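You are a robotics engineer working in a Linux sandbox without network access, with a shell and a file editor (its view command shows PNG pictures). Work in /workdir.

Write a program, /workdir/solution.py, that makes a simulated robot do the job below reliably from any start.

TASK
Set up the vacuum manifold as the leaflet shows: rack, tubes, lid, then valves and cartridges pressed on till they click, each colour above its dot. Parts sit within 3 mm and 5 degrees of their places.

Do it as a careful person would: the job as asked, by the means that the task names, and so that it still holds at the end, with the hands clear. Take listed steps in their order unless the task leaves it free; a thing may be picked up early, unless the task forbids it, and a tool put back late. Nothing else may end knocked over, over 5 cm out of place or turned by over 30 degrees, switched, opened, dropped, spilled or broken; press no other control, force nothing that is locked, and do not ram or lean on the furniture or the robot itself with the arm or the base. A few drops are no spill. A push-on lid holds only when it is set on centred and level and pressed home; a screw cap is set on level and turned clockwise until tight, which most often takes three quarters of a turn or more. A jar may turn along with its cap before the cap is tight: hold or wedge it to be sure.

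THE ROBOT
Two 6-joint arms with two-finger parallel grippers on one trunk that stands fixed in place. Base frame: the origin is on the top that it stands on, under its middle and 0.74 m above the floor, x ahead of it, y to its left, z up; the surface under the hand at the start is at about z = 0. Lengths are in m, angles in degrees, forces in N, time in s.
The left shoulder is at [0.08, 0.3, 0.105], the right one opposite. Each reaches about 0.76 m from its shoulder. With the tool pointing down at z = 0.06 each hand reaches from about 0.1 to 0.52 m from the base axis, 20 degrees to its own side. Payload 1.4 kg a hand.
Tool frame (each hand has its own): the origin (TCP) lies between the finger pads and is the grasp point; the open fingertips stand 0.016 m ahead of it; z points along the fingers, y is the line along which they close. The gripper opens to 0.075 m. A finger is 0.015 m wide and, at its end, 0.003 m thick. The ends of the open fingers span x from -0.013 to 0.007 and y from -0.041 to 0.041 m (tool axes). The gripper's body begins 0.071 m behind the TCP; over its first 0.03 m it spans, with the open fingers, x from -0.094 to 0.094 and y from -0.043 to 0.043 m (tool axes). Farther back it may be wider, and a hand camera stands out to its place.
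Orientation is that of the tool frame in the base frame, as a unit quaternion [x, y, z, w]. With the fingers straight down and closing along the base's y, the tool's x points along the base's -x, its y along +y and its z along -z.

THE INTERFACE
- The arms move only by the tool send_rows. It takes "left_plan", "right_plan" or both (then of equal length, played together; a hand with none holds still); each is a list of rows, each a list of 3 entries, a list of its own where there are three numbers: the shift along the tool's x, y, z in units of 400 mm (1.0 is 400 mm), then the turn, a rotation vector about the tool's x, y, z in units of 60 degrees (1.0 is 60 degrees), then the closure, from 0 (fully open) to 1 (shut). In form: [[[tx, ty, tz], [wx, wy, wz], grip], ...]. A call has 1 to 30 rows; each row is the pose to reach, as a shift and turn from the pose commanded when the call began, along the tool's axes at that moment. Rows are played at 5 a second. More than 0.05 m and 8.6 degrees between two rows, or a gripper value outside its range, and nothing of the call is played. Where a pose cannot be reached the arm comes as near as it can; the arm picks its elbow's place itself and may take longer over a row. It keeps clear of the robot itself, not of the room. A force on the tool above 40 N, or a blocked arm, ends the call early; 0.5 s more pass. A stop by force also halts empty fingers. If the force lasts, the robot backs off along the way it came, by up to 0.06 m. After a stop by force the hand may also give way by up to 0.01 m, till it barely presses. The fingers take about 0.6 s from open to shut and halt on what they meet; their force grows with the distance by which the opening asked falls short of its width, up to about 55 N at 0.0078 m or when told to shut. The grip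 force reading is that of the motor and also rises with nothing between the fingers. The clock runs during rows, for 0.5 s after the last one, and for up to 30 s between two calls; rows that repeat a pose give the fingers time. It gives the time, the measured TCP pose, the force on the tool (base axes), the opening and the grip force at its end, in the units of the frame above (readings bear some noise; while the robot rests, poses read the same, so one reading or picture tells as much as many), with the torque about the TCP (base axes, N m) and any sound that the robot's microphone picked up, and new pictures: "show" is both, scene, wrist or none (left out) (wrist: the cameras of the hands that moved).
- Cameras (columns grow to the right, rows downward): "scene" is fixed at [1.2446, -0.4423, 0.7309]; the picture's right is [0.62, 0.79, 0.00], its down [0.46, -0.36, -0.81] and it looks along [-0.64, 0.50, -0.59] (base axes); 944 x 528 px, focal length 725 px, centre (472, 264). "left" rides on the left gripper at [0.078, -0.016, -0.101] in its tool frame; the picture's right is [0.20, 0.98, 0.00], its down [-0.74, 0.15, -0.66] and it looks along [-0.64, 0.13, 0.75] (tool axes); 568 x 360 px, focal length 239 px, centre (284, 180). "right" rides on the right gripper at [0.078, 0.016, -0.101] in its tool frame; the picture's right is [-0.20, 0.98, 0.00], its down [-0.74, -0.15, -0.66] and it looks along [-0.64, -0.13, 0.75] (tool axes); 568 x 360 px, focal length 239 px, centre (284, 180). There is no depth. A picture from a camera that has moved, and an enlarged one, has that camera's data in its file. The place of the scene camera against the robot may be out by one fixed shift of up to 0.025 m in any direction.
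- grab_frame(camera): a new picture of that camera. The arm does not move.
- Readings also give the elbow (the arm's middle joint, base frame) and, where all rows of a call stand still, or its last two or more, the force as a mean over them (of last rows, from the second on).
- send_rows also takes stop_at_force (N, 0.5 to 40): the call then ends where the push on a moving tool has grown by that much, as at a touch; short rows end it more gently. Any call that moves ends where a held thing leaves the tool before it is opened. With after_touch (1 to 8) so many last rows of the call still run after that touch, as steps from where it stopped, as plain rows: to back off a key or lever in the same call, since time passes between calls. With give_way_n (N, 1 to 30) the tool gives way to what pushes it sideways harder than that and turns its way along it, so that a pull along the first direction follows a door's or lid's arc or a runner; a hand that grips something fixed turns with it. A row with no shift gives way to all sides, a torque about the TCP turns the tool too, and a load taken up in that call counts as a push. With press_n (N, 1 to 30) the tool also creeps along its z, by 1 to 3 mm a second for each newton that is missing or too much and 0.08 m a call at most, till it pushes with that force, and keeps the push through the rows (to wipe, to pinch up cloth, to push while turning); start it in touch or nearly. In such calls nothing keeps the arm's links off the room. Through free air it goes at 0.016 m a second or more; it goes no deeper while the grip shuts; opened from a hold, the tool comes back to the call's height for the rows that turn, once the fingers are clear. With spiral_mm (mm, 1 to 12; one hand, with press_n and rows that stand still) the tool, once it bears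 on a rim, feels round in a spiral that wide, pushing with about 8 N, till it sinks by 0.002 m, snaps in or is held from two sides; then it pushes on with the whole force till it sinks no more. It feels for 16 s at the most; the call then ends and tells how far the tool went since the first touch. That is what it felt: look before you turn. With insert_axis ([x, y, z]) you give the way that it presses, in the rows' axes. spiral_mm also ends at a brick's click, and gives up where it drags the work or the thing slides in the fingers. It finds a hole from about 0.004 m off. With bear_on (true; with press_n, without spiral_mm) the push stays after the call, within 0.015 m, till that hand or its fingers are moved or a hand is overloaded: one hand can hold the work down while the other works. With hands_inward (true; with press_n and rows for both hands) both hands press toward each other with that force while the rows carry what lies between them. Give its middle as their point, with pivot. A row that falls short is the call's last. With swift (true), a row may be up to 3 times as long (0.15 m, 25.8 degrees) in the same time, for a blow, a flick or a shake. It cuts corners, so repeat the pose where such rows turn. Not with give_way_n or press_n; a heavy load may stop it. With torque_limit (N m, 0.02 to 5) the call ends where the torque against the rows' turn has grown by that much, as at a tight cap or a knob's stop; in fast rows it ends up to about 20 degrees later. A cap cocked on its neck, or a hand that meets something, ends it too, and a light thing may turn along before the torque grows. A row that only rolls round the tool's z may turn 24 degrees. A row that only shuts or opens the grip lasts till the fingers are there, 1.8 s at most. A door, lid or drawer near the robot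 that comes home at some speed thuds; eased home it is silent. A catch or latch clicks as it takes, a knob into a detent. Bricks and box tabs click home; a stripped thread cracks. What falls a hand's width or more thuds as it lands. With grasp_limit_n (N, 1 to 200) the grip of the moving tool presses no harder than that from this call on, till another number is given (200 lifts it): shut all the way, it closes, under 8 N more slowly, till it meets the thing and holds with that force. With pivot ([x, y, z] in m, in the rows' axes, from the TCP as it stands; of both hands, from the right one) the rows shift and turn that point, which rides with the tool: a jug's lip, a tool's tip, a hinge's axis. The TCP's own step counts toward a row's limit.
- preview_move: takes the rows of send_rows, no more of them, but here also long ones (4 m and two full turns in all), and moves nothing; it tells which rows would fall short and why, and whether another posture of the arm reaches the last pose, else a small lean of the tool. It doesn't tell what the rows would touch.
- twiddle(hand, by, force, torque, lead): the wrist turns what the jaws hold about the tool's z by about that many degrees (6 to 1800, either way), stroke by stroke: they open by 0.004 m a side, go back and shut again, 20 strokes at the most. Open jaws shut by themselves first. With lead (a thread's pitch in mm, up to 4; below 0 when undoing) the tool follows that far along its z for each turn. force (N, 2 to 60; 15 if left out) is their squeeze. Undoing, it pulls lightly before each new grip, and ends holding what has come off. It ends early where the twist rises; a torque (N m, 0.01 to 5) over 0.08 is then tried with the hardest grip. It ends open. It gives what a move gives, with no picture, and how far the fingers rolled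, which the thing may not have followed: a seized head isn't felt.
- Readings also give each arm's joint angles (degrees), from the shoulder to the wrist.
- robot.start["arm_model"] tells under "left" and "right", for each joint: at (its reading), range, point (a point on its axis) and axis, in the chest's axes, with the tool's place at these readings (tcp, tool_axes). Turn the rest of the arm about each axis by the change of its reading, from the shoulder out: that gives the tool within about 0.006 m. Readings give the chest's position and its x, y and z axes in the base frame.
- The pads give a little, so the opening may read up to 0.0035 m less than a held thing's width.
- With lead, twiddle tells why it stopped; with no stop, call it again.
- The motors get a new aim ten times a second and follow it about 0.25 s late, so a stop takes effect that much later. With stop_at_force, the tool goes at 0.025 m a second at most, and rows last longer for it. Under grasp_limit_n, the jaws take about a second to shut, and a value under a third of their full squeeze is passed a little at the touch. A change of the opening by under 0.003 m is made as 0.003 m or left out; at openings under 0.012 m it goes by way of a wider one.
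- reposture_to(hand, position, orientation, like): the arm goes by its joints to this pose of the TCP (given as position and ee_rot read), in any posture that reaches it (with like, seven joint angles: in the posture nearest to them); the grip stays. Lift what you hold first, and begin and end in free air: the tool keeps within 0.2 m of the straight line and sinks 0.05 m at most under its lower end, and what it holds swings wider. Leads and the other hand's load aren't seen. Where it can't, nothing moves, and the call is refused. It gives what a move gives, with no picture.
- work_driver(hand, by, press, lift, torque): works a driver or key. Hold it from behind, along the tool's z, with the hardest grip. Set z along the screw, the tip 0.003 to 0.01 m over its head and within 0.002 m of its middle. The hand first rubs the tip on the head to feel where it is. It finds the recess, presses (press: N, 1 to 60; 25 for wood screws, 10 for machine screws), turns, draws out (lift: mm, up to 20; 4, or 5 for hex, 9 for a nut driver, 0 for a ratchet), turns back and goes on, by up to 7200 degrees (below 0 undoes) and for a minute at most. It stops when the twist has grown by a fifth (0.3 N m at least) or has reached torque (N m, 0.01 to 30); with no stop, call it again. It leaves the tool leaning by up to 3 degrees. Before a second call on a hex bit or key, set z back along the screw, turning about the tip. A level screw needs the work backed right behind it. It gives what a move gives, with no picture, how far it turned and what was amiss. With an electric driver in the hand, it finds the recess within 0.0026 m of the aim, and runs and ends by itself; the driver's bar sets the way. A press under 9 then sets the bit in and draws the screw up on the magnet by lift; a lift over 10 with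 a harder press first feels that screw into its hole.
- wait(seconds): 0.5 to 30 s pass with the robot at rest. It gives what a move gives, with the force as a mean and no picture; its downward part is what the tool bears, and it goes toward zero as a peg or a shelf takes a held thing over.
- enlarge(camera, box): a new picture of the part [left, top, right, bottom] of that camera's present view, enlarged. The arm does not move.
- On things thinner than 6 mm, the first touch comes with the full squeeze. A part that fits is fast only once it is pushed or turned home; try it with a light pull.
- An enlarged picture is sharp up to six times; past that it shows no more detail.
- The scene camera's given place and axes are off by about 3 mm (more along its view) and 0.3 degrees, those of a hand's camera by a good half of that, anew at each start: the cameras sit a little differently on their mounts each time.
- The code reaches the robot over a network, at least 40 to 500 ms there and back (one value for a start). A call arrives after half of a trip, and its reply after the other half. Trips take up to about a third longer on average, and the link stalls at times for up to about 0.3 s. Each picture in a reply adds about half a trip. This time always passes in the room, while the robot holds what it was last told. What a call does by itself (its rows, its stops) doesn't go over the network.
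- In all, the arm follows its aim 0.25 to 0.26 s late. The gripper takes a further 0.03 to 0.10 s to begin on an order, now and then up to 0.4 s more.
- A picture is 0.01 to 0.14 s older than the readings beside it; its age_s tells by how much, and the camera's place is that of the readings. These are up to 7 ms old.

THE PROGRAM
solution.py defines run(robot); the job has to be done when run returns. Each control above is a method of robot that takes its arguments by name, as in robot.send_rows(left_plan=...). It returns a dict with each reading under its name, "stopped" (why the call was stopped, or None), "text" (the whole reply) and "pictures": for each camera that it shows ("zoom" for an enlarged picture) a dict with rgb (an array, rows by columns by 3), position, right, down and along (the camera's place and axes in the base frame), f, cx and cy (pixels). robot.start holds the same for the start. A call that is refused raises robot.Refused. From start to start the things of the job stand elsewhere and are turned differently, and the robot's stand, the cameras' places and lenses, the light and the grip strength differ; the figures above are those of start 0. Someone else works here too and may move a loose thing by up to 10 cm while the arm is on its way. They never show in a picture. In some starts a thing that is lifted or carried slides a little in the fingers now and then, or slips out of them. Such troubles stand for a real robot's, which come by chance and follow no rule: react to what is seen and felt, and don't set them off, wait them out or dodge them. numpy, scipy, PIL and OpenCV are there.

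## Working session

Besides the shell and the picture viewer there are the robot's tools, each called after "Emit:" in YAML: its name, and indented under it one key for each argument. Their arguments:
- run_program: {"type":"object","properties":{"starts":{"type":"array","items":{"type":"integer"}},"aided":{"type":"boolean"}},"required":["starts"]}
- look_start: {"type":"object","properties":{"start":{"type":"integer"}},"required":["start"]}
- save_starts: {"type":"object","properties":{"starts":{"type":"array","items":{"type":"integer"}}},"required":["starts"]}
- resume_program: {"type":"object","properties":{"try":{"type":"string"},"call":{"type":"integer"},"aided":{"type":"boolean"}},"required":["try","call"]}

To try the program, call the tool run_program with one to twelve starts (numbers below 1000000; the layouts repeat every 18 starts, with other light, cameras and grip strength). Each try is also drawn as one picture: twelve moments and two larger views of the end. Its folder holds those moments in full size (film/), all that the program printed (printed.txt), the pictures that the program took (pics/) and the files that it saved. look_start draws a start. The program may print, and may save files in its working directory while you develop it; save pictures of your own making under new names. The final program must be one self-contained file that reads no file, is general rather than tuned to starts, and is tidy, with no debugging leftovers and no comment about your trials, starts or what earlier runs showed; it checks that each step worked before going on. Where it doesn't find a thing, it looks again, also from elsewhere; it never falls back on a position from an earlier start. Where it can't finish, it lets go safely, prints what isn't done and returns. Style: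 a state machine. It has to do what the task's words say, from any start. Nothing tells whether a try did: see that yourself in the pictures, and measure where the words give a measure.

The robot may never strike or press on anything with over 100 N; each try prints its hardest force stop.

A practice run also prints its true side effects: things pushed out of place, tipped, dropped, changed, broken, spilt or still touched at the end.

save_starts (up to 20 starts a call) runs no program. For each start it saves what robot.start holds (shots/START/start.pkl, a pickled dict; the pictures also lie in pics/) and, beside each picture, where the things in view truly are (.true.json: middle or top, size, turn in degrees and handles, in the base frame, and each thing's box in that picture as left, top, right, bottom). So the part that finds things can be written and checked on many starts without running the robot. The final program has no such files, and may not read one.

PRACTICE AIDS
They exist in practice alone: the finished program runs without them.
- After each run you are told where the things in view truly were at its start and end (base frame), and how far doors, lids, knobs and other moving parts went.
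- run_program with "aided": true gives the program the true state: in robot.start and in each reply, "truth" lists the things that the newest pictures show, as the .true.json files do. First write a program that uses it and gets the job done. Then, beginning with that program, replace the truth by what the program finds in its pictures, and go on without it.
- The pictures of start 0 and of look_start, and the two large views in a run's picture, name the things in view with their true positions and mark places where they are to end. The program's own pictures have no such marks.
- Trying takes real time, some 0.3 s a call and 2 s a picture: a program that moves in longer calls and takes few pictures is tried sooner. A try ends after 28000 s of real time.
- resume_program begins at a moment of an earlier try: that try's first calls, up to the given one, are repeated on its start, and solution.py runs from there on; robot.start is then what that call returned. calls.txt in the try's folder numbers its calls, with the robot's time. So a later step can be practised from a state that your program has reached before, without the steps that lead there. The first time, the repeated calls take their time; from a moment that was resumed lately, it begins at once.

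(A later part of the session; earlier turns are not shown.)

View /workdir/tmp/m.png

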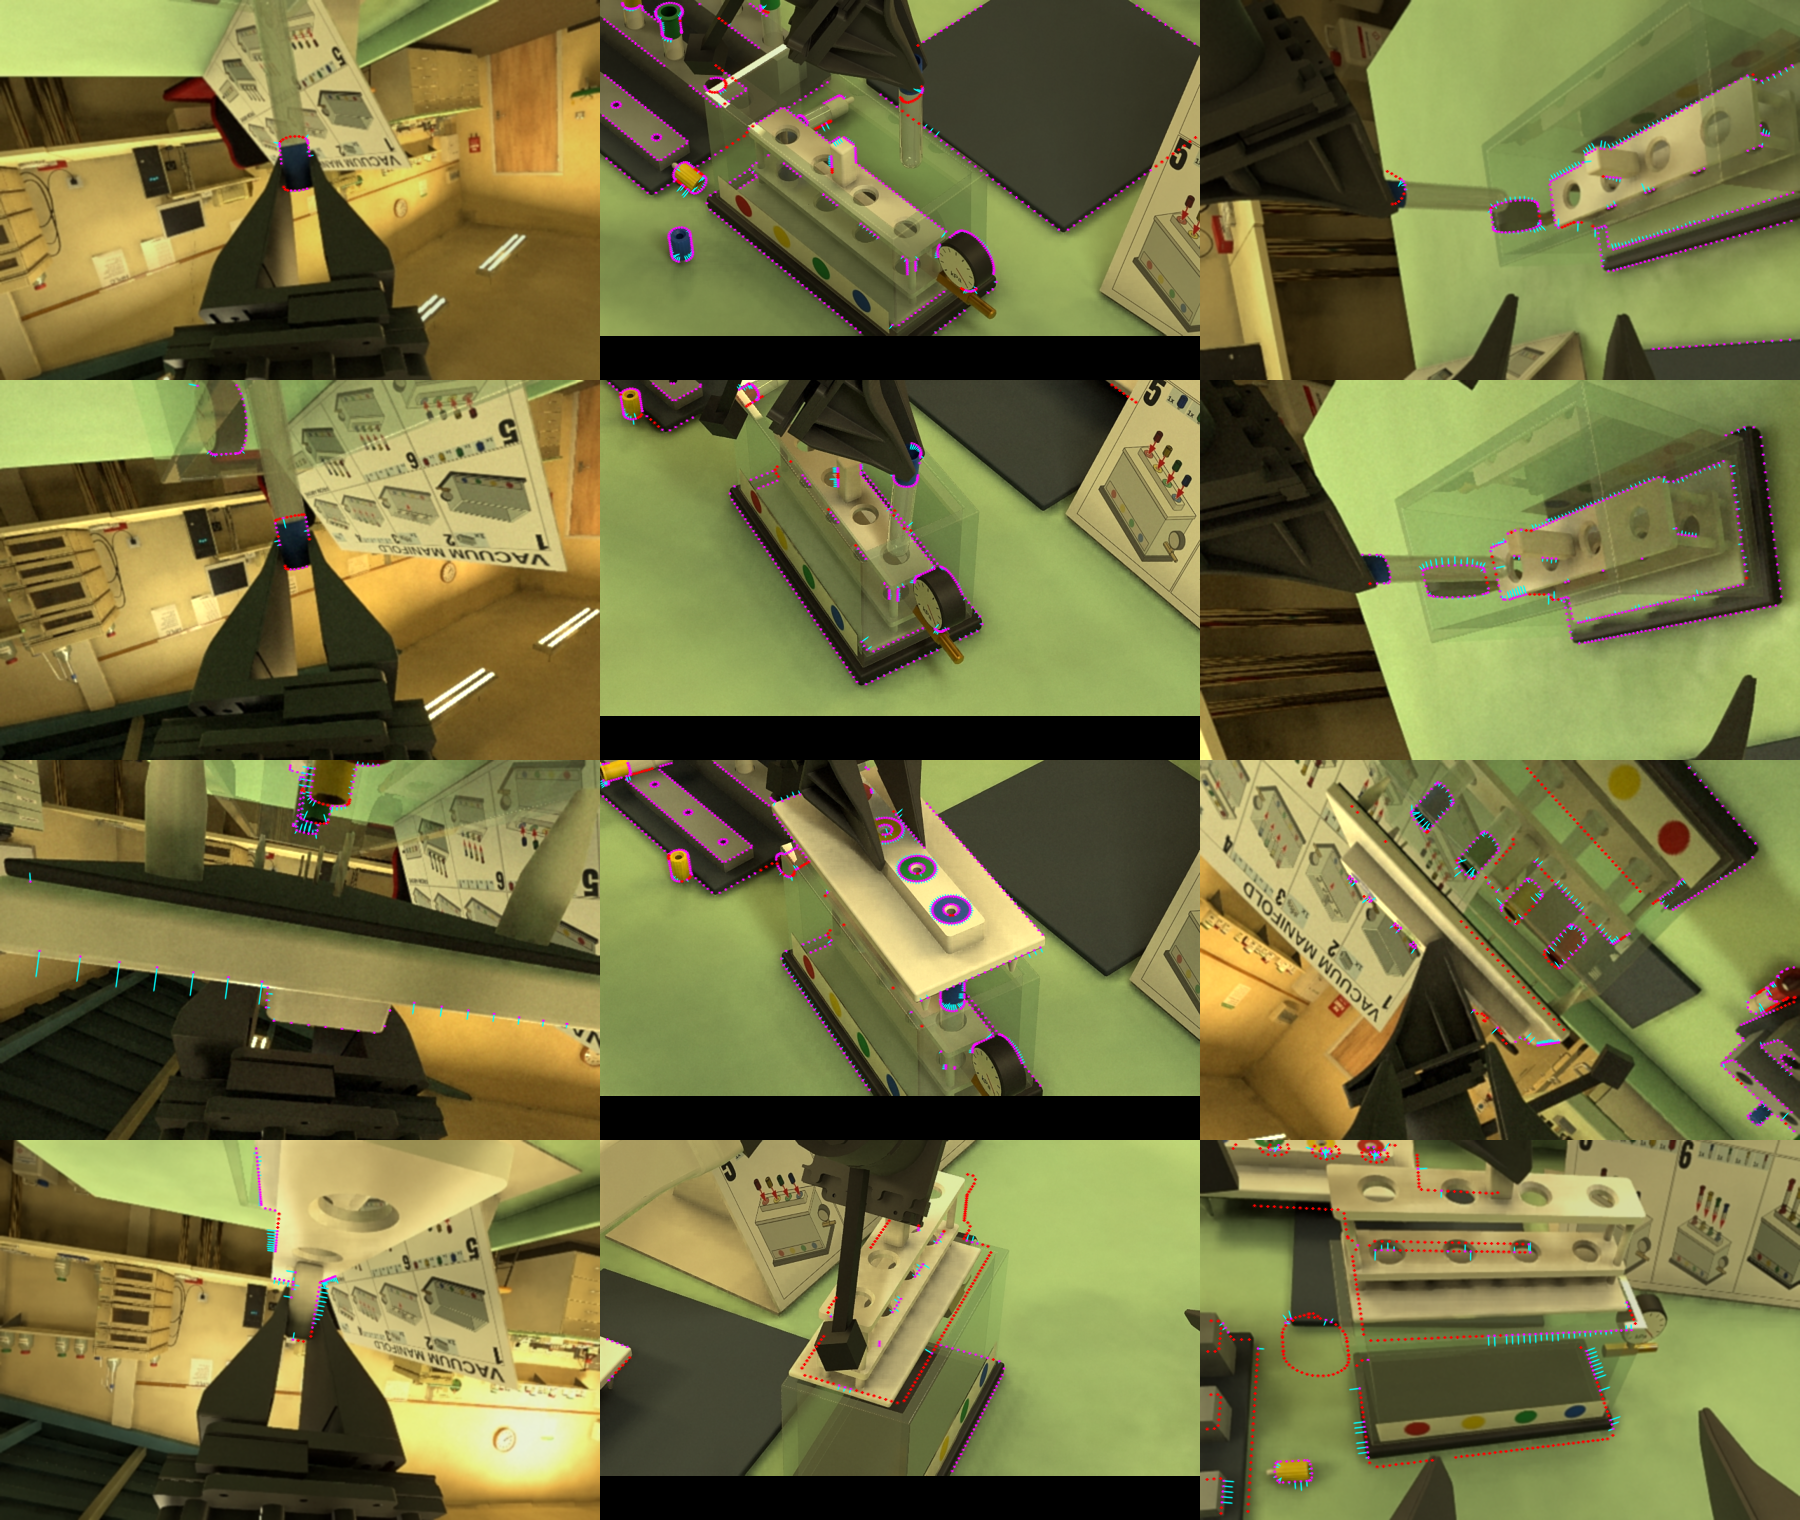

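```bash
cd /workdir; ls; wc -l src/*.py dev/*.py; cat src/10_geometry.py src/20_shapes.py
```

```text
build.py
dev
pics
runs
shots
solution.py
src
start0
tmp
   195 src/10_geometry.py
   239 src/20_shapes.py
   304 src/30_vision.py
   269 src/40_world.py
   286 src/50_find.py
   327 src/60_plan.py
   161 src/70_arms.py
    80 src/75_eyes.py
   303 src/80_task.py
    39 dev/kin.py
    14 dev/plot.py
    55 dev/rb.py
    23 dev/rec.py
  2164 dev/sol.py
    82 dev/util.py
    79 dev/wrap.py
  4620 total
"""Sets up a vacuum manifold: rack, tubes, lid, valves and cartridges.

The program keeps a solid model of the bench.  Every picture is matched against that model, and
one Kalman filter turns the matches into the places of the things, the errors of the cameras and
the errors of the arms.  Grasps and paths are searched in the same model.  A state machine takes
the parts in the leaflet's order and checks each one before it goes on.
Units are metres, radians and newtons; poses are 4 x 4 matrices.
"""
import collections
import functools
import itertools

import cv2
import numpy as np
from scipy import ndimage
from scipy.sparse.csgraph import dijkstra
from scipy.spatial import ConvexHull, cKDTree
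from scipy.spatial.transform import Rotation

MM = 0.001
DEG = np.pi / 180
UP = np.array([0.0, 0.0, 1.0])


# ---------------------------------------------------------------------------------------------
# Poses
# ---------------------------------------------------------------------------------------------

def turn(axis, angle):
    """Rotation(s) about a coordinate axis, as poses."""
    angle = np.asarray(angle, float)
    pose = np.zeros(angle.shape + (4, 4))
    i, j = (axis + 1) % 3, (axis + 2) % 3
    pose[..., axis, axis] = pose[..., 3, 3] = 1
    pose[..., i, i] = pose[..., j, j] = np.cos(angle)
    pose[..., j, i] = np.sin(angle)
    pose[..., i, j] = -pose[..., j, i]
    return pose


def shift(x=0.0, y=0.0, z=0.0):
    """Translation(s), as poses."""
    x, y, z = np.broadcast_arrays(x, y, z)
    pose = np.zeros(x.shape + (4, 4)) + np.eye(4)
    pose[..., 0, 3], pose[..., 1, 3], pose[..., 2, 3] = x, y, z
    return pose


def inverse(pose):
    out = np.zeros(pose.shape)
    out[..., :3, :3] = np.swapaxes(pose[..., :3, :3], -1, -2)
    out[..., :3, 3:] = -out[..., :3, :3] @ pose[..., :3, 3:]
    out[..., 3, 3] = 1
    return out


def carry(pose, points):
    """Points (n x 3, or one) of a frame, expressed in its parent."""
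    points = np.asarray(points)
    if points.ndim == 1:
        return pose[..., :3, :3] @ points + pose[..., :3, 3]
    return points @ np.swapaxes(pose[..., :3, :3], -1, -2) + pose[..., None, :3, 3]


def nudge(twist):
    """Pose(s) from a shift and a rotation vector."""
    twist = np.asarray(twist, float)
    pose = shift(twist[..., 0], twist[..., 1], twist[..., 2])
    pose[..., :3, :3] = Rotation.from_rotvec(twist[..., 3:]).as_matrix()
    return pose


def twist_of(pose):
    return np.concatenate([pose[..., :3, 3], Rotation.from_matrix(pose[..., :3, :3]).as_rotvec()], -1)


def adjoint(pose):
    """Maps twists of a frame to twists of its parent."""
    out = np.zeros((6, 6))
    out[:3, :3] = out[3:, 3:] = pose[:3, :3]
    out[:3, 3:] = np.cross(pose[:3, 3], pose[:3, :3].T).T
    return out


def norm(vectors):
    return np.sqrt(np.einsum("...i,...i->...", vectors, vectors))


def unit(vectors):
    return vectors / np.maximum(norm(vectors), 1e-12)[..., None]


def wrap(angle):
    return (angle + np.pi) % (2 * np.pi) - np.pi


def yaw_of(pose):
    return np.arctan2(pose[..., 1, 0], pose[..., 0, 0])


def lean_of(pose):
    return np.arccos(np.clip(pose[..., 2, 2], -1, 1))


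def flat(x, y, z, yaw):
    return shift(x, y, z) @ turn(2, yaw)


def ring(axis, count):
    """Unit vectors spread evenly around an axis."""
    angle = (np.arange(count) * 2 * np.pi / count)[:, None]
    first = unit(np.cross(axis, (1.0, 0.1, 0.2)))
    return np.cos(angle) * first + np.sin(angle) * np.cross(axis, first)


def grid(*axes):
    """All combinations of the values, one array an axis."""
    return [a.ravel() for a in np.meshgrid(*axes, indexing="ij")]


# ---------------------------------------------------------------------------------------------
# Arm kinematics (joint angles are counted alike for both arms)
# ---------------------------------------------------------------------------------------------

SIDES = {"left": 1, "right": -1}
SHOULDER = {hand: np.array([0.06, 0.3 * side, 0.105]) for hand, side in SIDES.items()}
JOINT_AXES = (2, 1, 1, 1, 0, 2)
LINKS = np.array([[0.02, 0, 0], [0, 0, 0.264], [-0.06, 0, 0.245], [0, 0, 0.074], [0, 0, 0],
                  [0.044, 0, 0.1664]])
JOINT_LOW = np.array([-148, -88, 2, -88, -88, -118]) * DEG
JOINT_HIGH = np.array([148, 118, 175, 88, 88, 118]) * DEG
LINK_MASSES = (0.0, 1.47, 0.98, 0.47, 0.40, 0.55)
LINK_CENTRES = np.array([[0, 0, 0], [0, 0, 0.13], [-0.054, 0, 0.122], [-0.05, 0, 0.058],
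                         [0, 0, 0.004], [0, 0, 0.075]])


def other(hand):
    return "left" if hand == "right" else "right"


def mirrored(hand, degrees):
    """A posture that is given for the left arm in degrees, for either arm."""
    return np.asarray(degrees) * DEG * np.where([1, 0, 0, 0, 1, 1], SIDES[hand], 1)


def link_poses(hand, joints):
    """Poses of the six links and of the tool."""
    pose, poses = shift(*SHOULDER[hand]), []
    for k, axis in enumerate(JOINT_AXES):
        poses.append(pose @ turn(axis, joints[..., k]))
        pose = poses[-1] @ shift(*LINKS[k])
    return poses + [pose]


def tool_pose(hand, joints):
    return link_poses(hand, joints)[-1]


def solve_joints(hand, pose):
    """Joint angles for tool pose(s); NaN beyond the arm's length.  Ranges are not checked."""
    wrist = carry(pose, -LINKS[5]) - SHOULDER[hand]
    swing = np.arctan2(wrist[..., 1], wrist[..., 0])
    in_plane = turn(2, -swing) @ pose
    side = -np.arcsin(np.clip(in_plane[..., 1, 2], -1, 1))
    pitch = np.arctan2(in_plane[..., 0, 2], in_plane[..., 2, 2]) % (2 * np.pi)
    out = np.hypot(wrist[..., 0], wrist[..., 1]) - LINKS[0, 0] - LINKS[3, 2] * np.sin(pitch)
    high = wrist[..., 2] - LINKS[3, 2] * np.cos(pitch)
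    upper, fore = norm(LINKS[1]), norm(LINKS[2])
    cosine = (out ** 2 + high ** 2 - upper ** 2 - fore ** 2) / (2 * upper * fore)
    bend = np.arccos(np.where(np.abs(cosine) <= 1, cosine, np.nan))
    lift = np.arctan2(out, high) - np.arctan2(fore * np.sin(bend), upper + fore * np.cos(bend))
    elbow = bend + np.arctan2(-LINKS[2, 0], LINKS[2, 2])
    roll = yaw_of(turn(0, -side) @ turn(1, -pitch) @ in_plane)
    return np.stack([swing, lift, elbow, pitch - lift - elbow, side, roll], -1)


def joint_twists(hand, joints):
    """Twist of the tool about the base origin for each joint (6 x 6, a column a joint)."""
    poses = link_poses(hand, joints)
    axes = np.stack([poses[k][..., :3, axis] for k, axis in enumerate(JOINT_AXES)], -2)
    points = np.stack([pose[..., :3, 3] for pose in poses[:6]], -2)
    return np.swapaxes(np.concatenate([np.cross(points, axes), axes], -1), -1, -2)


def force_torques(twists, point, force):
    """Torques that a force at a point puts on the joints."""
    wrench = np.concatenate(np.broadcast_arrays(force, np.cross(point, force)), -1)
    return np.einsum("...i,...ij->...j", wrench, twists)


def weight_torques(hand, joints):
    """Torques that the arm's own weight puts on the joints."""
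    poses, twists = link_poses(hand, joints), joint_twists(hand, joints)
    return sum(force_torques(twists, carry(poses[k], centre), -9.81 * mass * UP) * (np.arange(6) <= k)
               for k, (mass, centre) in enumerate(zip(LINK_MASSES, LINK_CENTRES)))


# ---------------------------------------------------------------------------------------------
# Solid models (dimensions in mm)
# ---------------------------------------------------------------------------------------------

COLOURS = ("red", "yellow", "green", "blue")
PAINTS = {  # colour of a face that looks up, in a picture balanced on the bench; opacity
    "unknown": ((110, 95, 60), 1), "bench": ((165, 185, 100), 1), "dark": ((54, 54, 39), 1),
    "grey": ((135, 131, 90), 1), "white": ((222, 204, 132), 1), "red": ((170, 42, 20), 1),
    "yellow": ((210, 174, 14), 1), "green": ((44, 120, 38), 1), "blue": ((44, 72, 98), 1),
    "hand": ((62, 56, 38), 1), "milky": ((188, 170, 100), 1), "paper": ((205, 188, 125), 1),
    "shade": ((80, 77, 50), 1), "glass": ((112, 125, 68), 0.45), "clear": ((215, 200, 130), 0.25)}
PAINT = {name: k for k, name in enumerate(PAINTS)}
PAINT_RGB = np.array([rgb for rgb, _ in PAINTS.values()], float)
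PAINT_OPACITY = np.array([opacity for _, opacity in PAINTS.values()], float)


class Hull:
    """A convex solid.  Its lines (start, end, radius) are the edges that pictures are matched on."""

    def __init__(self, corners, paint, lines=(), hard=True):
        self.corners = corners = np.array(corners, float) * MM
        hull = ConvexHull(corners)
        self.triangles = corners[hull.simplices]
        self.planes = self.faces = np.unique(hull.equations.round(7), axis=0)
        self.centre = (corners.min(0) + corners.max(0)) / 2
        self.reach = norm(corners - self.centre).max()
        self.paint, self.hard = PAINT[paint], hard
        self.lines = [(np.array(a) * MM, np.array(b) * MM, radius * MM) for a, b, radius in lines]
        self.circles = []

    def hit(self, origin, rays):
        """Distance along each ray to the solid (inf for a miss) and the normal there."""
        slope = rays @ self.faces[:, :3].T
        slope[np.abs(slope) < 1e-12] = 1e-12
        reach = -(self.faces[:, :3] @ origin + self.faces[:, 3]) / slope
        entries = np.where(slope < 0, reach, -np.inf)
        near, far = entries.max(1), np.where(slope > 0, reach, np.inf).min(1)
        return np.where((near < far) & (near > 0), near, np.inf), self.faces[entries.argmax(1), :3]

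    def distance(self, points):
        return (points @ self.planes[:, :3].T + self.planes[:, 3]).max(-1)

    def skin(self, spacing):
        points = []
        for triangle in self.triangles:
            count = int(norm(triangle - np.roll(triangle, 1, 0)).max() / spacing) + 1
            u, v = np.triu_indices(count + 1)
            points += list(np.column_stack([u, v - u, count - v]) @ triangle / count)
        touching = (np.abs(points @ self.planes[:, :3].T + self.planes[:, 3]) < 0.01 * MM).sum(1)
        return np.array(points)[np.argsort(-touching, kind="stable")]


class Box(Hull):
    def __init__(self, x, y, z, paint, bevel=0.0, traced=True, hard=True):
        spans = [(-s, s) if np.isscalar(s) else s for s in (x, y, z)]
        core = np.array(list(itertools.product(*[(a + bevel, b - bevel) for a, b in spans])))
        lines = [(core[i], core[i | bit], bevel) for i in range(8) for bit in (1, 2, 4) if not i & bit]
        super().__init__(list(itertools.product(*spans)), paint, lines if traced else (), hard)
        self.half = np.ptp(spans, axis=1) * MM / 2
        if bevel:
            normals = unit(np.array([n for n in itertools.product((-1.0, 0.0, 1.0), repeat=3) if n.count(0) == 1]))
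            offsets = ((core @ normals.T).max(0) + bevel) * MM
            self.faces = np.vstack([self.planes, np.column_stack([normals, -offsets])])

    def distance(self, points):
        beyond = np.abs(points - self.centre) - self.half
        return norm(np.maximum(beyond, 0)) + np.minimum(beyond.max(-1), 0)


class Rod:
    """A cylinder between two points."""

    def __init__(self, start, end, radius, paint, traced=True, hard=True):
        start, end = np.array(start, float) * MM, np.array(end, float) * MM
        self.centre, self.axis = (start + end) / 2, unit(end - start)
        self.half, self.radius = norm(end - start) / 2, radius * MM
        self.reach = np.hypot(self.half, self.radius)
        self.paint, self.hard = PAINT[paint], hard
        thick = self.half > 0.3 * MM
        self.lines = [(start, end, self.radius)] if traced and thick else []
        self.circles = [(point, self.axis, self.radius) for point in (end, start)[:1 + thick] if traced]

    def hit(self, origin, rays):
        origin = origin - self.centre
        height, climb = origin @ self.axis, rays @ self.axis
        climb[np.abs(climb) < 1e-12] = 1e-12
        start, drift = origin - height * self.axis, rays - climb[:, None] * self.axis
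        a, b = (drift ** 2).sum(1) + 1e-15, drift @ start
        square = b ** 2 - a * (start @ start - self.radius ** 2)
        root = np.sqrt(np.maximum(square, 0))
        cap, wall = (-np.sign(climb) * self.half - height) / climb, (-b - root) / a
        near = np.maximum(cap, wall)
        far = np.minimum((np.sign(climb) * self.half - height) / climb, (root - b) / a)
        normal = np.where((cap > wall)[:, None], -np.sign(climb)[:, None] * self.axis,
                          (start + wall[:, None] * drift) / self.radius)
        return np.where((square > 0) & (near < far) & (near > 0), near, np.inf), normal

    def distance(self, points):
        points = points - self.centre
        height = points @ self.axis
        radial = np.sqrt(np.maximum((points ** 2).sum(-1) - height ** 2, 0)) - self.radius
        axial = np.abs(height) - self.half
        return np.hypot(np.maximum(radial, 0), np.maximum(axial, 0)) + np.minimum(np.maximum(radial, axial), 0)

    def skin(self, spacing):
        heights = np.linspace(-self.half, self.half, int(2 * self.half / spacing) + 2)
        around = self.radius * ring(self.axis, max(int(2 * np.pi * self.radius / spacing), 4))
        return np.vstack([self.centre + height * self.axis + around for height in np.roll(heights, 1)])


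def skin_points(solids, spacing):
    """Points on the hard solids' surfaces, about so far apart; corners and edges come first."""
    points = np.vstack([solid.skin(spacing) for solid in solids if solid.hard])
    kept = np.ones(len(points), bool)
    for first, second in sorted(cKDTree(points).query_pairs(0.65 * spacing)):
        kept[second] &= not kept[first]
    return points[kept]


def post(x, y, low, high, radius, paint, **options):
    return Rod((x, y, low), (x, y, high), radius, paint, **options)


def disc(x, y, z, radius, paint, traced=True):
    return post(x, y, z, z + 0.05, radius, paint, traced=traced, hard=False)


PORT_X = {colour: (k - 1.5) * 44 * MM for k, colour in enumerate(COLOURS)}
SLOT_X = (np.arange(4) - 1.5) * 52 * MM
SLOT_Y = {"valve": -62 * MM, "cartridge": 0.0, "tube": 62 * MM}
RAIL_TOP = {"valve": 20 * MM, "cartridge": 36 * MM, "tube": 46 * MM}
BOARD_TOP = 8 * MM
TANK_FLOOR, TANK_RIM = 12 * MM, 124 * MM
RACK_FLOOR, RACK_DECK = 4 * MM, 60 * MM
LID_SEAT, LID_TOP = 27 * MM, 53 * MM
TIP = 8 * MM
LENGTH = {"tube": 100 * MM, "valve": 29 * MM, "cartridge": 74 * MM}


def stand_shape(_):
    solids = [Box(110, 95, (0, 8), "dark", 2)]
    for kind, hole in (("valve", 3.5), ("cartridge", 8.5), ("tube", 8.9)):
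        y, top = SLOT_Y[kind] / MM, RAIL_TOP[kind] / MM
        solids.append(Box(100, (y - 15, y + 15), (8, top - 0.05), "shade"))
        solids.append(Box(100, (y - 15, y + 15), (top - 0.05, top), "grey", traced=False, hard=False))
        solids += [disc(x / MM, y, top, hole, "dark", traced=kind != "tube") for x in SLOT_X]
    return solids


def board_shape(_):
    return [Box(115, 115, (0, 8), "dark", 2)]


def leaflet_shape(_):
    sheet = [(x, y + back, z) for x in (-208, 208) for y, z in ((0, 0), (155, 260)) for back in (0, 4)]
    prop = [(x, y, z) for x in (-208, 208) for y, z in ((10, 0), (180, 0), (180, 3), (12, 3))]
    return [Hull(sheet, "paper"), Hull(prop, "unknown")]


def tank_shape(_):
    solids = [Box(108, 52, (0, 12), "dark", 2.5),
              Box(96, (-46.3, -46), (17, 41), "white", traced=False, hard=False),
              Box(96, (-46, -45.8), (17, 41), "unknown", traced=False, hard=False),
              Rod((126, -8, 85), (126, 8, 85), 20, "hand"),
              Rod((126, -8.05, 85), (126, -8, 85), 17.5, "white", traced=False, hard=False),
              Rod((102, 0, 52), (154, 0, 52), 7, "unknown", traced=False)]
    for side in (-1, 1):
        solids.append(Box(102, sorted((38 * side, 46 * side)), (12, 124), "glass", traced=False))
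        solids.append(Box(sorted((94 * side, 102 * side)), 38, (12, 124), "glass", traced=False))
    return solids + [Rod((x / MM, -46.1, 29), (x / MM, -46.4, 29), 9, colour, traced=False, hard=False)
                     for colour, x in PORT_X.items()]


def rack_shape(_):
    solids = [Box(92.5, 36.5, (0, 4), "white", 1.5), Box(91, 18, (15, 20), "white"),
              Box(91, 18, (55, 60), "white"), Box(8, 6, (60, 98), "white", 2)]
    solids += [post(x, y, 4, 55, 3, "white") for x in (-84, 84) for y in (-12, 12)]
    return solids + [disc(x / MM, 0, z, 10.5, "unknown", traced=False) for x in PORT_X.values() for z in (20, 60)]


def lid_shape(_):
    solids = [Box(104, 48, (28, 36), "white", 2), Box(86, 14, (36, 53), "white")]
    solids += [post(x, y, 0, 28, 3.5, "unknown", traced=False) for x in (-89.5, 89.5) for y in (-33, 33)]
    for colour, x in PORT_X.items():
        solids += [disc(x / MM, 0, 53, 12, colour), disc(x / MM, 0, 53.05, 5, "white")]
    return solids


def tube_shape(colour):
    return [post(0, 0, 74.5, 100, 8, colour), post(0, 0, 0, 74.5, 8, "clear", traced=False)]


def valve_shape(colour):
    return [post(0, 0, 8, 29, 8, colour), post(0, 0, 0, 8, 2.2, "white", traced=False)]


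def cartridge_shape(colour):
    return [post(0, 0, 51.5, 72.5, 7.8, colour), post(0, 0, 72.5, 74, 10.7, colour),
            post(0, 0, 30, 51.5, 7.7, "milky"), post(0, 0, 12, 30, 7.7, "white"),
            post(0, 0, 0, 12, 2.2, "white", traced=False)]


SHAPES = {"stand": stand_shape, "leaflet": leaflet_shape, "board": board_shape, "tank": tank_shape,
          "rack": rack_shape, "lid": lid_shape, "tube": tube_shape, "valve": valve_shape,
          "cartridge": cartridge_shape}


def finger_shape(side):
    """A finger in the tool frame, with its pad in the plane y = 0."""
    def wedge(outline):
        return Hull([(x, side * y, z) for x, z, thick in outline for y in (0, thick)], "hand")
    return [wedge([(3.5, 18, 3), (-7, 18, 3), (6.5, -10, 9), (-33, -10, 9)]),
            wedge([(6.5, -10, 9), (-33, -10, 9), (6.5, -48, 23), (-68, -48, 23)]),
            wedge([(6.5, -48, 23), (-68, -48, 23), (-92, -56, 23), (6.5, -72, 23), (-92, -72, 23)])]


def hand_shape(side):
    return [Box((-92, 5), 48, (-92, -64), "hand", traced=False),
            post(-44, 0, -200, -92, 31, "hand", traced=False),
            Rod((-20, 5 * side, -135), (86, 17 * side, -112), 7, "hand", traced=False)]


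FINGER_SHAPES = {side: finger_shape(side) for side in (-1, 1)}
HAND_SHAPES = {hand: hand_shape(-side) for hand, side in SIDES.items()}
CAMERA_SHAPE = [Box(12, 12, (-24, -1), "hand", traced=False)]
LINK_SHAPES = [
    [post(0, 0, -105, 0, 45, "unknown", traced=False), Rod((20, -50, 0), (20, 50, 0), 42, "unknown", traced=False)],
    [post(0, 0, 0, 264, 42, "unknown", traced=False), Rod((0, -50, 264), (0, 50, 264), 42, "unknown", traced=False)],
    [Rod((-60, 0, 10), (-60, 0, 245), 38, "unknown", traced=False),
     Rod((0, 0, 0), (-60, 0, 40), 38, "unknown", traced=False),
     Rod((-60, -42, 245), (-60, 42, 245), 36, "unknown", traced=False)],
    [Rod((-100, 0, 74), (-30, 0, 74), 36, "unknown", traced=False),
     Rod((0, 0, 0), (-70, 0, 60), 38, "unknown", traced=False)]]
FIXTURE_SHAPE = [post(0, 0, 0, 75, 52, "unknown", traced=False), post(0, 0, 75, 900, 25, "unknown", traced=False),
                 Box((22, 98), (198, 402), (0, 22), "unknown", traced=False),
                 Box((22, 98), (-402, -198), (0, 22), "unknown", traced=False),
                 Box((-100, 1150), (420, 440), (0, 52), "unknown", traced=False)]
```

```bash
cd /workdir; cat src/30_vision.py
```

```text
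# ---------------------------------------------------------------------------------------------
# Pictures, and what the model predicts in them
# ---------------------------------------------------------------------------------------------

def tones(rgb):
    """Brightness and two hue coordinates that don't depend on it."""
    r, g, b = np.moveaxis(np.log(np.asarray(rgb, np.float32) + 14), -1, 0)
    return np.stack([(r + g) / 2, r - g, b - (r + g) / 2], -1)


CLASS_TONES = {  # middle and spread in the open, and the same behind glass
    "unknown": ((4.70, 0.27, -0.70), (0.70, 0.080, 0.15), (5.80, 0.00, 0.00), (0.20, 0.200, 0.30)),
    "bench": ((5.05, -0.12, -0.51), (0.38, 0.050, 0.11), (4.98, -0.15, -0.48), (0.25, 0.040, 0.07)),
    "dark": ((4.15, 0.00, -0.31), (0.36, 0.080, 0.13), (4.55, -0.03, -0.42), (0.22, 0.055, 0.07)),
    "grey": ((4.92, 0.03, -0.35), (0.24, 0.040, 0.07), (4.95, -0.02, -0.38), (0.13, 0.030, 0.04)),
    "white": ((5.30, 0.08, -0.45), (0.32, 0.055, 0.10), (5.10, -0.01, -0.44), (0.26, 0.050, 0.07)),
    "red": ((4.45, 1.00, -0.95), (0.60, 0.300, 0.40), (4.75, 0.33, -0.62), (0.35, 0.140, 0.14)),
    "yellow": ((5.05, 0.18, -1.70), (0.55, 0.120, 0.42), (5.00, 0.06, -1.05), (0.35, 0.070, 0.22)),
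    "green": ((4.35, -0.75, -0.50), (0.55, 0.210, 0.25), (4.65, -0.40, -0.45), (0.30, 0.095, 0.12)),
    "blue": ((4.10, -0.28, 0.40), (0.60, 0.200, 0.22), (4.55, -0.14, -0.02), (0.35, 0.100, 0.13))}
CLASS_OF = np.array([PAINT[{"hand": "dark", "shade": "dark", "milky": "white", "paper": "white"}.get(name, name)]
                     for name in PAINTS])
VEILED = len(CLASS_TONES)
COLOURED = np.isin(2 * list(CLASS_TONES), COLOURS)


def class_table(column):
    """For each colour, in steps of three, how likely it shows each class (0 to 255)."""
    tone = tones(np.stack(grid(*[np.arange(100) * 3 + 1.5] * 3), -1))
    odds = [np.exp(-0.5 * norm((tone - np.float32(row[column])) / np.float32(row[column + 1])) ** 2)
            for row in CLASS_TONES.values()]
    odds[0] += 0.005
    chance = np.stack(odds, -1) / sum(odds)[:, None]
    chance[:, 0] = 0.5 * (1 - chance[:, COLOURED[:VEILED]].sum(1))
    return (255 * chance).astype(np.uint8).reshape(100, 100, 100, -1)


CLASS_TABLE = np.concatenate([class_table(0), class_table(2)], -1)


class Lens:
    """A pinhole camera at a pose."""

    def __init__(self, picture, pose=None):
        self.focal, self.middle = picture["f"], np.array([picture["cx"], picture["cy"]]) - 0.5
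        self.size, self.pose = np.array(np.shape(picture["rgb"])[1::-1]), pose

    def pixels(self, points):
        """Pixels of points given in the camera's frame."""
        return self.focal * points[..., :2] / np.maximum(points[..., 2:], 1e-3) + self.middle

    def project(self, points):
        return self.pixels(carry(inverse(self.pose), points))

    def rays(self, pixels):
        flat_rays = (np.asarray(pixels, float) - self.middle) / self.focal
        return unit(np.concatenate([flat_rays, np.ones(flat_rays.shape[:-1] + (1,))], -1)) @ self.pose[:3, :3].T

    def inside(self, pixels, border=0):
        return np.all((pixels >= border) & (pixels <= self.size - 1 - border), -1)

    def scale(self, point):
        """Pixels a metre at a point."""
        return self.focal / max(carry(inverse(self.pose), point)[2], 0.03)


def bench_colour(rgb):
    """The colour of the lit bench in a picture, or None if it shows too little of it."""
    pixels = np.asarray(rgb, np.float32)[::4, ::4].reshape(-1, 3)
    _, redness, blueness = tones(pixels).T
    lit = pixels[:, 1] > 0.45 * np.percentile(pixels[:, 1], 98)
    pixels = pixels[(redness < -0.03) & (redness > -0.3) & (blueness < -0.25) & lit]
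    if len(pixels) < 0.08 * len(lit):
        return None
    return np.median(pixels[pixels[:, 1] >= np.percentile(pixels[:, 1], 35)], axis=0)


class View(Lens):
    """One picture, balanced so that the bench has its usual colour."""

    def __init__(self, camera, picture, balance):
        super().__init__(picture)
        self.rgb = cv2.GaussianBlur(np.asarray(picture["rgb"], np.float32), (0, 0), 0.7) * np.float32(balance)
        self.camera, self.maps = camera, {}

    def classes(self, blur=0):
        """How likely each pixel shows each class, blurred by so many pixels."""
        if blur not in self.maps:
            if blur:
                self.maps[blur] = cv2.blur(cv2.blur(self.classes(), (2 * blur + 1,) * 2), (blur | 1,) * 2)
            else:
                r, g, b = np.moveaxis(np.minimum(self.rgb / 3, 99).astype(np.uint8), -1, 0)
                self.maps[blur] = CLASS_TABLE[r, g, b]
        return self.maps[blur]


class Hits:
    """What rays from one point meet among placed shapes, each given as (owner, pose, solids)."""

    def __init__(self, shapes, origin, rays):
        self.origin, self.rays, self.count = origin, rays, 0
        self.depth = np.where(rays[:, 2] < -1e-3, -origin[2] / np.minimum(rays[:, 2], -1e-3), 9.0)
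        x, y, _ = self.points().T
        self.paint = np.where((x > 0) & (x < 1.0) & (y > -0.33) & (y < 0.42), PAINT["bench"], PAINT["unknown"])
        self.shape, self.upward = np.full(len(rays), -1), np.ones(len(rays))
        self.veils = {PAINT[name]: np.full(len(rays), np.inf) for name in ("clear", "glass")}
        for _, pose, solids in shapes:
            self.add(pose, solids)

    def add(self, pose, solids):
        start, local = carry(inverse(pose), self.origin), self.rays @ pose[:3, :3]
        for solid in solids:
            offset = solid.centre - start
            gap = offset @ offset - solid.reach ** 2
            near = np.flatnonzero(local @ offset > np.sqrt(gap)) if gap > 0 else np.arange(len(local))
            if not len(near):
                continue
            depth, normal = solid.hit(start, local[near])
            if solid.paint in self.veils:
                np.minimum.at(self.veils[solid.paint], near, depth)
                continue
            closer = depth < self.depth[near]
            near = near[closer]
            self.depth[near], self.paint[near], self.shape[near] = depth[closer], solid.paint, self.count
            self.upward[near] = normal[closer] @ pose[2, :3]
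        self.count += 1

    def points(self):
        return self.origin + self.depth[:, None] * self.rays

    def colours(self):
        rgb = PAINT_RGB[self.paint] * (0.75 + 0.25 * self.upward)[:, None]
        for paint, depth in self.veils.items():
            rgb += (depth < self.depth)[:, None] * PAINT_OPACITY[paint] * (PAINT_RGB[paint] - rgb)
        return rgb

    def classes(self):
        return (CLASS_OF[self.paint] + VEILED * (self.veils[PAINT["glass"]] < self.depth)) * (self.paint > 0)


def outline_samples(view, pose, solids, spacing):
    """Points and tangents on a shape's edges and silhouettes, about `spacing` pixels apart."""
    eye = carry(inverse(pose), view.pose[:3, 3])
    points, tangents = [np.zeros((0, 3))], [np.zeros((0, 3))]
    for solid in solids:
        step = max(spacing * norm(solid.centre - eye) / view.focal, 1.2 * MM, solid.reach / 25)
        for start, end, radius in solid.lines:
            count = int(norm(end - start) / step)
            along = start + ((np.arange(count) + 0.5) / max(count, 1))[:, None] * (end - start)
            tangent = unit(end - start)
            to_eye = eye - start - ((eye - start) @ tangent) * tangent
            sine = min(radius / max(norm(to_eye), 1e-6), 1.0)
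            across = np.sqrt(1 - sine ** 2) * np.cross(tangent, unit(to_eye))
            for side in (-1, 1) if radius else (0,):
                outward = radius * (side * across + sine * unit(to_eye))
                buried = (outward * ((start + end) / 2 - solid.centre) < -1e-9).any()
                points.append(along[:0 if buried else count] + outward)
                tangents.append(np.tile(tangent, (len(points[-1]), 1)))
        for centre, axis, radius in solid.circles:
            count = max(int(2 * np.pi * radius / step), 8)
            radial = ring(axis, count)
            points.append(centre + radius * radial)
            tangents.append(np.cross(axis, radial))
    groups = np.repeat(np.arange(len(points)), [len(p) for p in points])
    return np.vstack(points), np.vstack(tangents), groups


class Outline:
    """The visible edges of some owners in a view, with the step of colour expected across each."""

    def __init__(self, view, shapes, owners, spacing=4):
        self.view = view
        eye, to_camera, columns = view.pose[:3, 3], inverse(view.pose), []
        for index, (owner, pose, solids) in enumerate(shapes):
            local, tangent, group = outline_samples(view, pose, solids if owner in owners else [], spacing)
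            columns.append((local, carry(pose, local), tangent @ pose[:3, :3].T,
                            np.full(len(local), index), group + 1000 * index))
        local, points, tangent, shape, group = (np.concatenate(column) for column in zip(*columns))
        seen = carry(to_camera, points)
        pixel = view.pixels(seen)
        along = view.pixels(carry(to_camera, points + 0.1 * MM * tangent)) - pixel
        scale = view.focal / np.maximum(seen[:, 2], 1e-3)
        keep = np.flatnonzero((seen[:, 2] > 0.03) & view.inside(pixel, 4) & (norm(along) > 0.02 * MM * scale))
        normal = unit(along[keep, ::-1] * (1, -1))
        pixel, scale, depth = pixel[keep], scale[keep], norm(points[keep] - eye)
        aside = np.maximum(1.6, 1.4 * MM * scale)[:, None] * normal
        hits = Hits(shapes, eye, view.rays(np.vstack([pixel + part * aside for part in (-1, 1, 0, -0.3, 0.3)])))
        rgb, paint, reach, met = (a.reshape((5, len(keep)) + a.shape[1:])
                                  for a in (hits.colours(), hits.paint, hits.depth, hits.shape))
        open_side = paint[:2] == PAINT["unknown"]
        hidden = reach[2] < depth - np.where(met[2] == shape[keep], 6 * MM, 2 * MM)
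        hidden |= ((reach[:2] < depth - 12 * MM) & (met[:2] != shape[keep])).any(0)
        hidden |= (open_side & (reach[:2] < depth + 4 * MM)).any(0) | open_side.all(0)
        kind = CLASS_OF[paint]
        good = ~hidden & (kind[0] != kind[1]) & (kind[:2] == kind[3:]).all(0) & (norm(rgb[1] - rgb[0]) > 28)
        self.local, self.points, self.shape, self.group = (a[keep][good] for a in (local, points, shape, group))
        self.normal, self.scale = normal[good], scale[good]
        self.sides, self.open_side = rgb[:2, good], open_side[:, good]

    def match(self, pixel, reach):
        """Distance along each normal from `pixel` to the likeliest edge; NaN where there is none."""
        half = int(np.ceil(reach.max())) + 3
        offsets = np.arange(-half, half + 1, dtype=np.float32)
        where = (pixel[:, None] + offsets[:, None] * self.normal[:, None]).astype(np.float32)
        profile = cv2.remap(self.view.rgb, where[..., 0], where[..., 1], cv2.INTER_LINEAR,
                            borderMode=cv2.BORDER_REPLICATE)
        before, after, offsets = profile[:, :-4], profile[:, 4:], offsets[2:-2]
        first = np.where(self.open_side[0, :, None, None], before, self.sides[0][:, None])
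        second = np.where(self.open_side[1, :, None, None], after, self.sides[1][:, None])
        expected, change = second - first, profile[:, 3:-1] - profile[:, 1:-3]
        strength = np.maximum((change * unit(expected)).sum(-1), 0)
        hue_miss = sum(norm((tones(seen + 25) - tones(want + 25)) * (0.55, 1.2, 0.9)) ** 2
                       for seen, want in ((before, first + expected / 8), (after, second - expected / 8)))
        peak = (strength >= np.roll(strength, 1, 1)) & (strength > np.roll(strength, -1, 1))
        peak &= (strength > np.maximum(7, 0.1 * norm(expected))) & (strength > 0.5 * norm(change))
        peak &= (np.abs(offsets) <= reach[:, None]) & (hue_miss < 0.8)
        merit = peak * np.sqrt(strength) * np.exp(-2 * hue_miss - (offsets / reach[:, None]) ** 2)
        best = np.clip(merit.argmax(1), 1, len(offsets) - 2)
        low, top, high = (strength[np.arange(len(best)), best + k] for k in (-1, 0, 1))
        fine = 0.5 * (high - low) / np.maximum(2 * top - low - high, 1e-6)
        return np.where(merit.max(1) > 0, offsets[best] + np.clip(fine, -1, 1), np.nan)


def sphere_points(count):
    height, angle = 1 - (2 * np.arange(count) + 1) / count, np.arange(count) * np.pi * (3 - np.sqrt(5))
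    return np.column_stack([np.sqrt(1 - height ** 2) * np.cos(angle), np.sqrt(1 - height ** 2) * np.sin(angle), height])


class Aspects:
    """For each direction of view, points that a shape shows, with their classes, and points just
    outside of it, with the negative of the class that has to end before them."""

    DIRECTIONS, COUNT, SIZE = sphere_points(300), 240, 80

    def __init__(self, solids, centre, reach):
        self.solids, self.centre, self.reach = solids, centre, reach
        self.points = np.zeros((len(self.DIRECTIONS), self.COUNT, 3), np.float32)
        self.classes = np.zeros(self.points.shape[:2], np.int8)

    def take(self, eyes, count):
        nearest = ((eyes - self.centre) @ self.DIRECTIONS.T).argmax(1)
        for index in np.unique(nearest):
            if not self.classes[index, 0]:
                self.draw(index)
        return self.points[nearest, :count], self.classes[nearest, :count]

    def draw(self, index):
        direction, border, aloft = self.DIRECTIONS[index], 3.5 * MM + 0.06 * self.reach, shift(z=5.0)
        steps = np.linspace(-1, 1, self.SIZE) * (self.reach + border)
        hits = Hits([(None, aloft, self.solids)], carry(aloft, self.centre + 2 * direction),
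                    unit(np.stack(grid(steps, steps), -1) @ ring(direction, 4)[:2] - 2 * direction))
        gap, nearest = ndimage.distance_transform_edt((hits.shape < 0).reshape(self.SIZE, -1), steps[1] - steps[0],
                                                      return_indices=True)
        gap, nearest = gap.ravel(), (nearest[0] * self.SIZE + nearest[1]).ravel()
        classes = hits.classes()[nearest] * np.select([gap == 0, np.abs(gap / border - 0.75) < 0.3], [1, -1])
        shown = np.flatnonzero(classes)
        if not len(shown):
            self.points[index], self.classes[index] = self.centre, PAINT["white"]
            return
        inner = np.maximum(classes[shown], 0)
        weight = np.bincount(inner)[inner] ** -0.4
        weight[inner == 0] *= 0.5 * weight[inner > 0].sum() / weight[inner == 0].sum()
        marks = shown[np.searchsorted(np.cumsum(weight) / weight.sum(), np.arange(self.COUNT) * 0.618034 % 1)]
        hits.depth = hits.depth[nearest]
        self.points[index], self.classes[index] = hits.points()[marks] - aloft[:3, 3], classes[marks]


class Backdrop(Hits):
    """The model drawn coarsely into a view, to weigh what a thing would add to it."""

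    def __init__(self, view, shapes):
        self.view, self.step = view, int(view.size[0] // 140)
        columns, rows = (np.arange(0, size, self.step) + (self.step - 1) / 2 for size in view.size)
        self.rows = len(rows)
        super().__init__(shapes, view.pose[:3, 3], view.rays(np.stack(grid(columns, rows), -1)))

    def cell(self, column, row):
        return column // self.step * self.rows + row // self.step

    def weigh(self, thing, poses, blur_mm=0.0, count=Aspects.COUNT):
        """For the points of a thing at each pose: what speaks for it there, what speaks against it,
        how much could speak for it at best, and whether it is a coloured one."""
        view = self.view
        in_camera = (inverse(view.pose) @ poses).astype(np.float32)
        points, classes = thing.aspects.take(inverse(in_camera)[:, :3, 3], count)
        seen = carry(in_camera, points)
        pixel = np.rint(view.pixels(seen))
        inside = view.inside(pixel) & (seen[..., 2] > 0.02)
        column, row = np.moveaxis((pixel * inside[..., None]).astype(int), -1, 0)
        cell = self.cell(column, row)
        scale = view.focal / np.maximum(carry(in_camera, thing.centre)[:, 2], 0.05)
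        blur = blur_mm * MM * np.median(scale)
        chances = view.classes(int(2 ** min(np.round(np.log2(blur)), 5)) if blur > 0.7 else 0)
        depth = norm(seen)
        weight = (inside & (depth < self.depth[cell] + 6 * MM + 0.1 * (classes < 0) * thing.reach)) * 1.5 / count
        weight *= np.minimum(thing.reach * scale / 16, 1)[:, None]
        behind, kind = self.classes()[cell], np.abs(classes)
        kind = np.where(self.veils[PAINT["glass"]][cell] < depth, kind % VEILED + VEILED, kind)
        behind = np.where(kind > VEILED, behind % VEILED + VEILED * (behind > 0), behind)
        own = chances[row, column, kind] / 255
        against = np.where(classes > 0, chances[row, column, behind] / 255, own * (behind != kind) * (behind > 0))
        return weight * own * (classes > 0), weight * against, weight * (classes > 0), COLOURED[kind]
```

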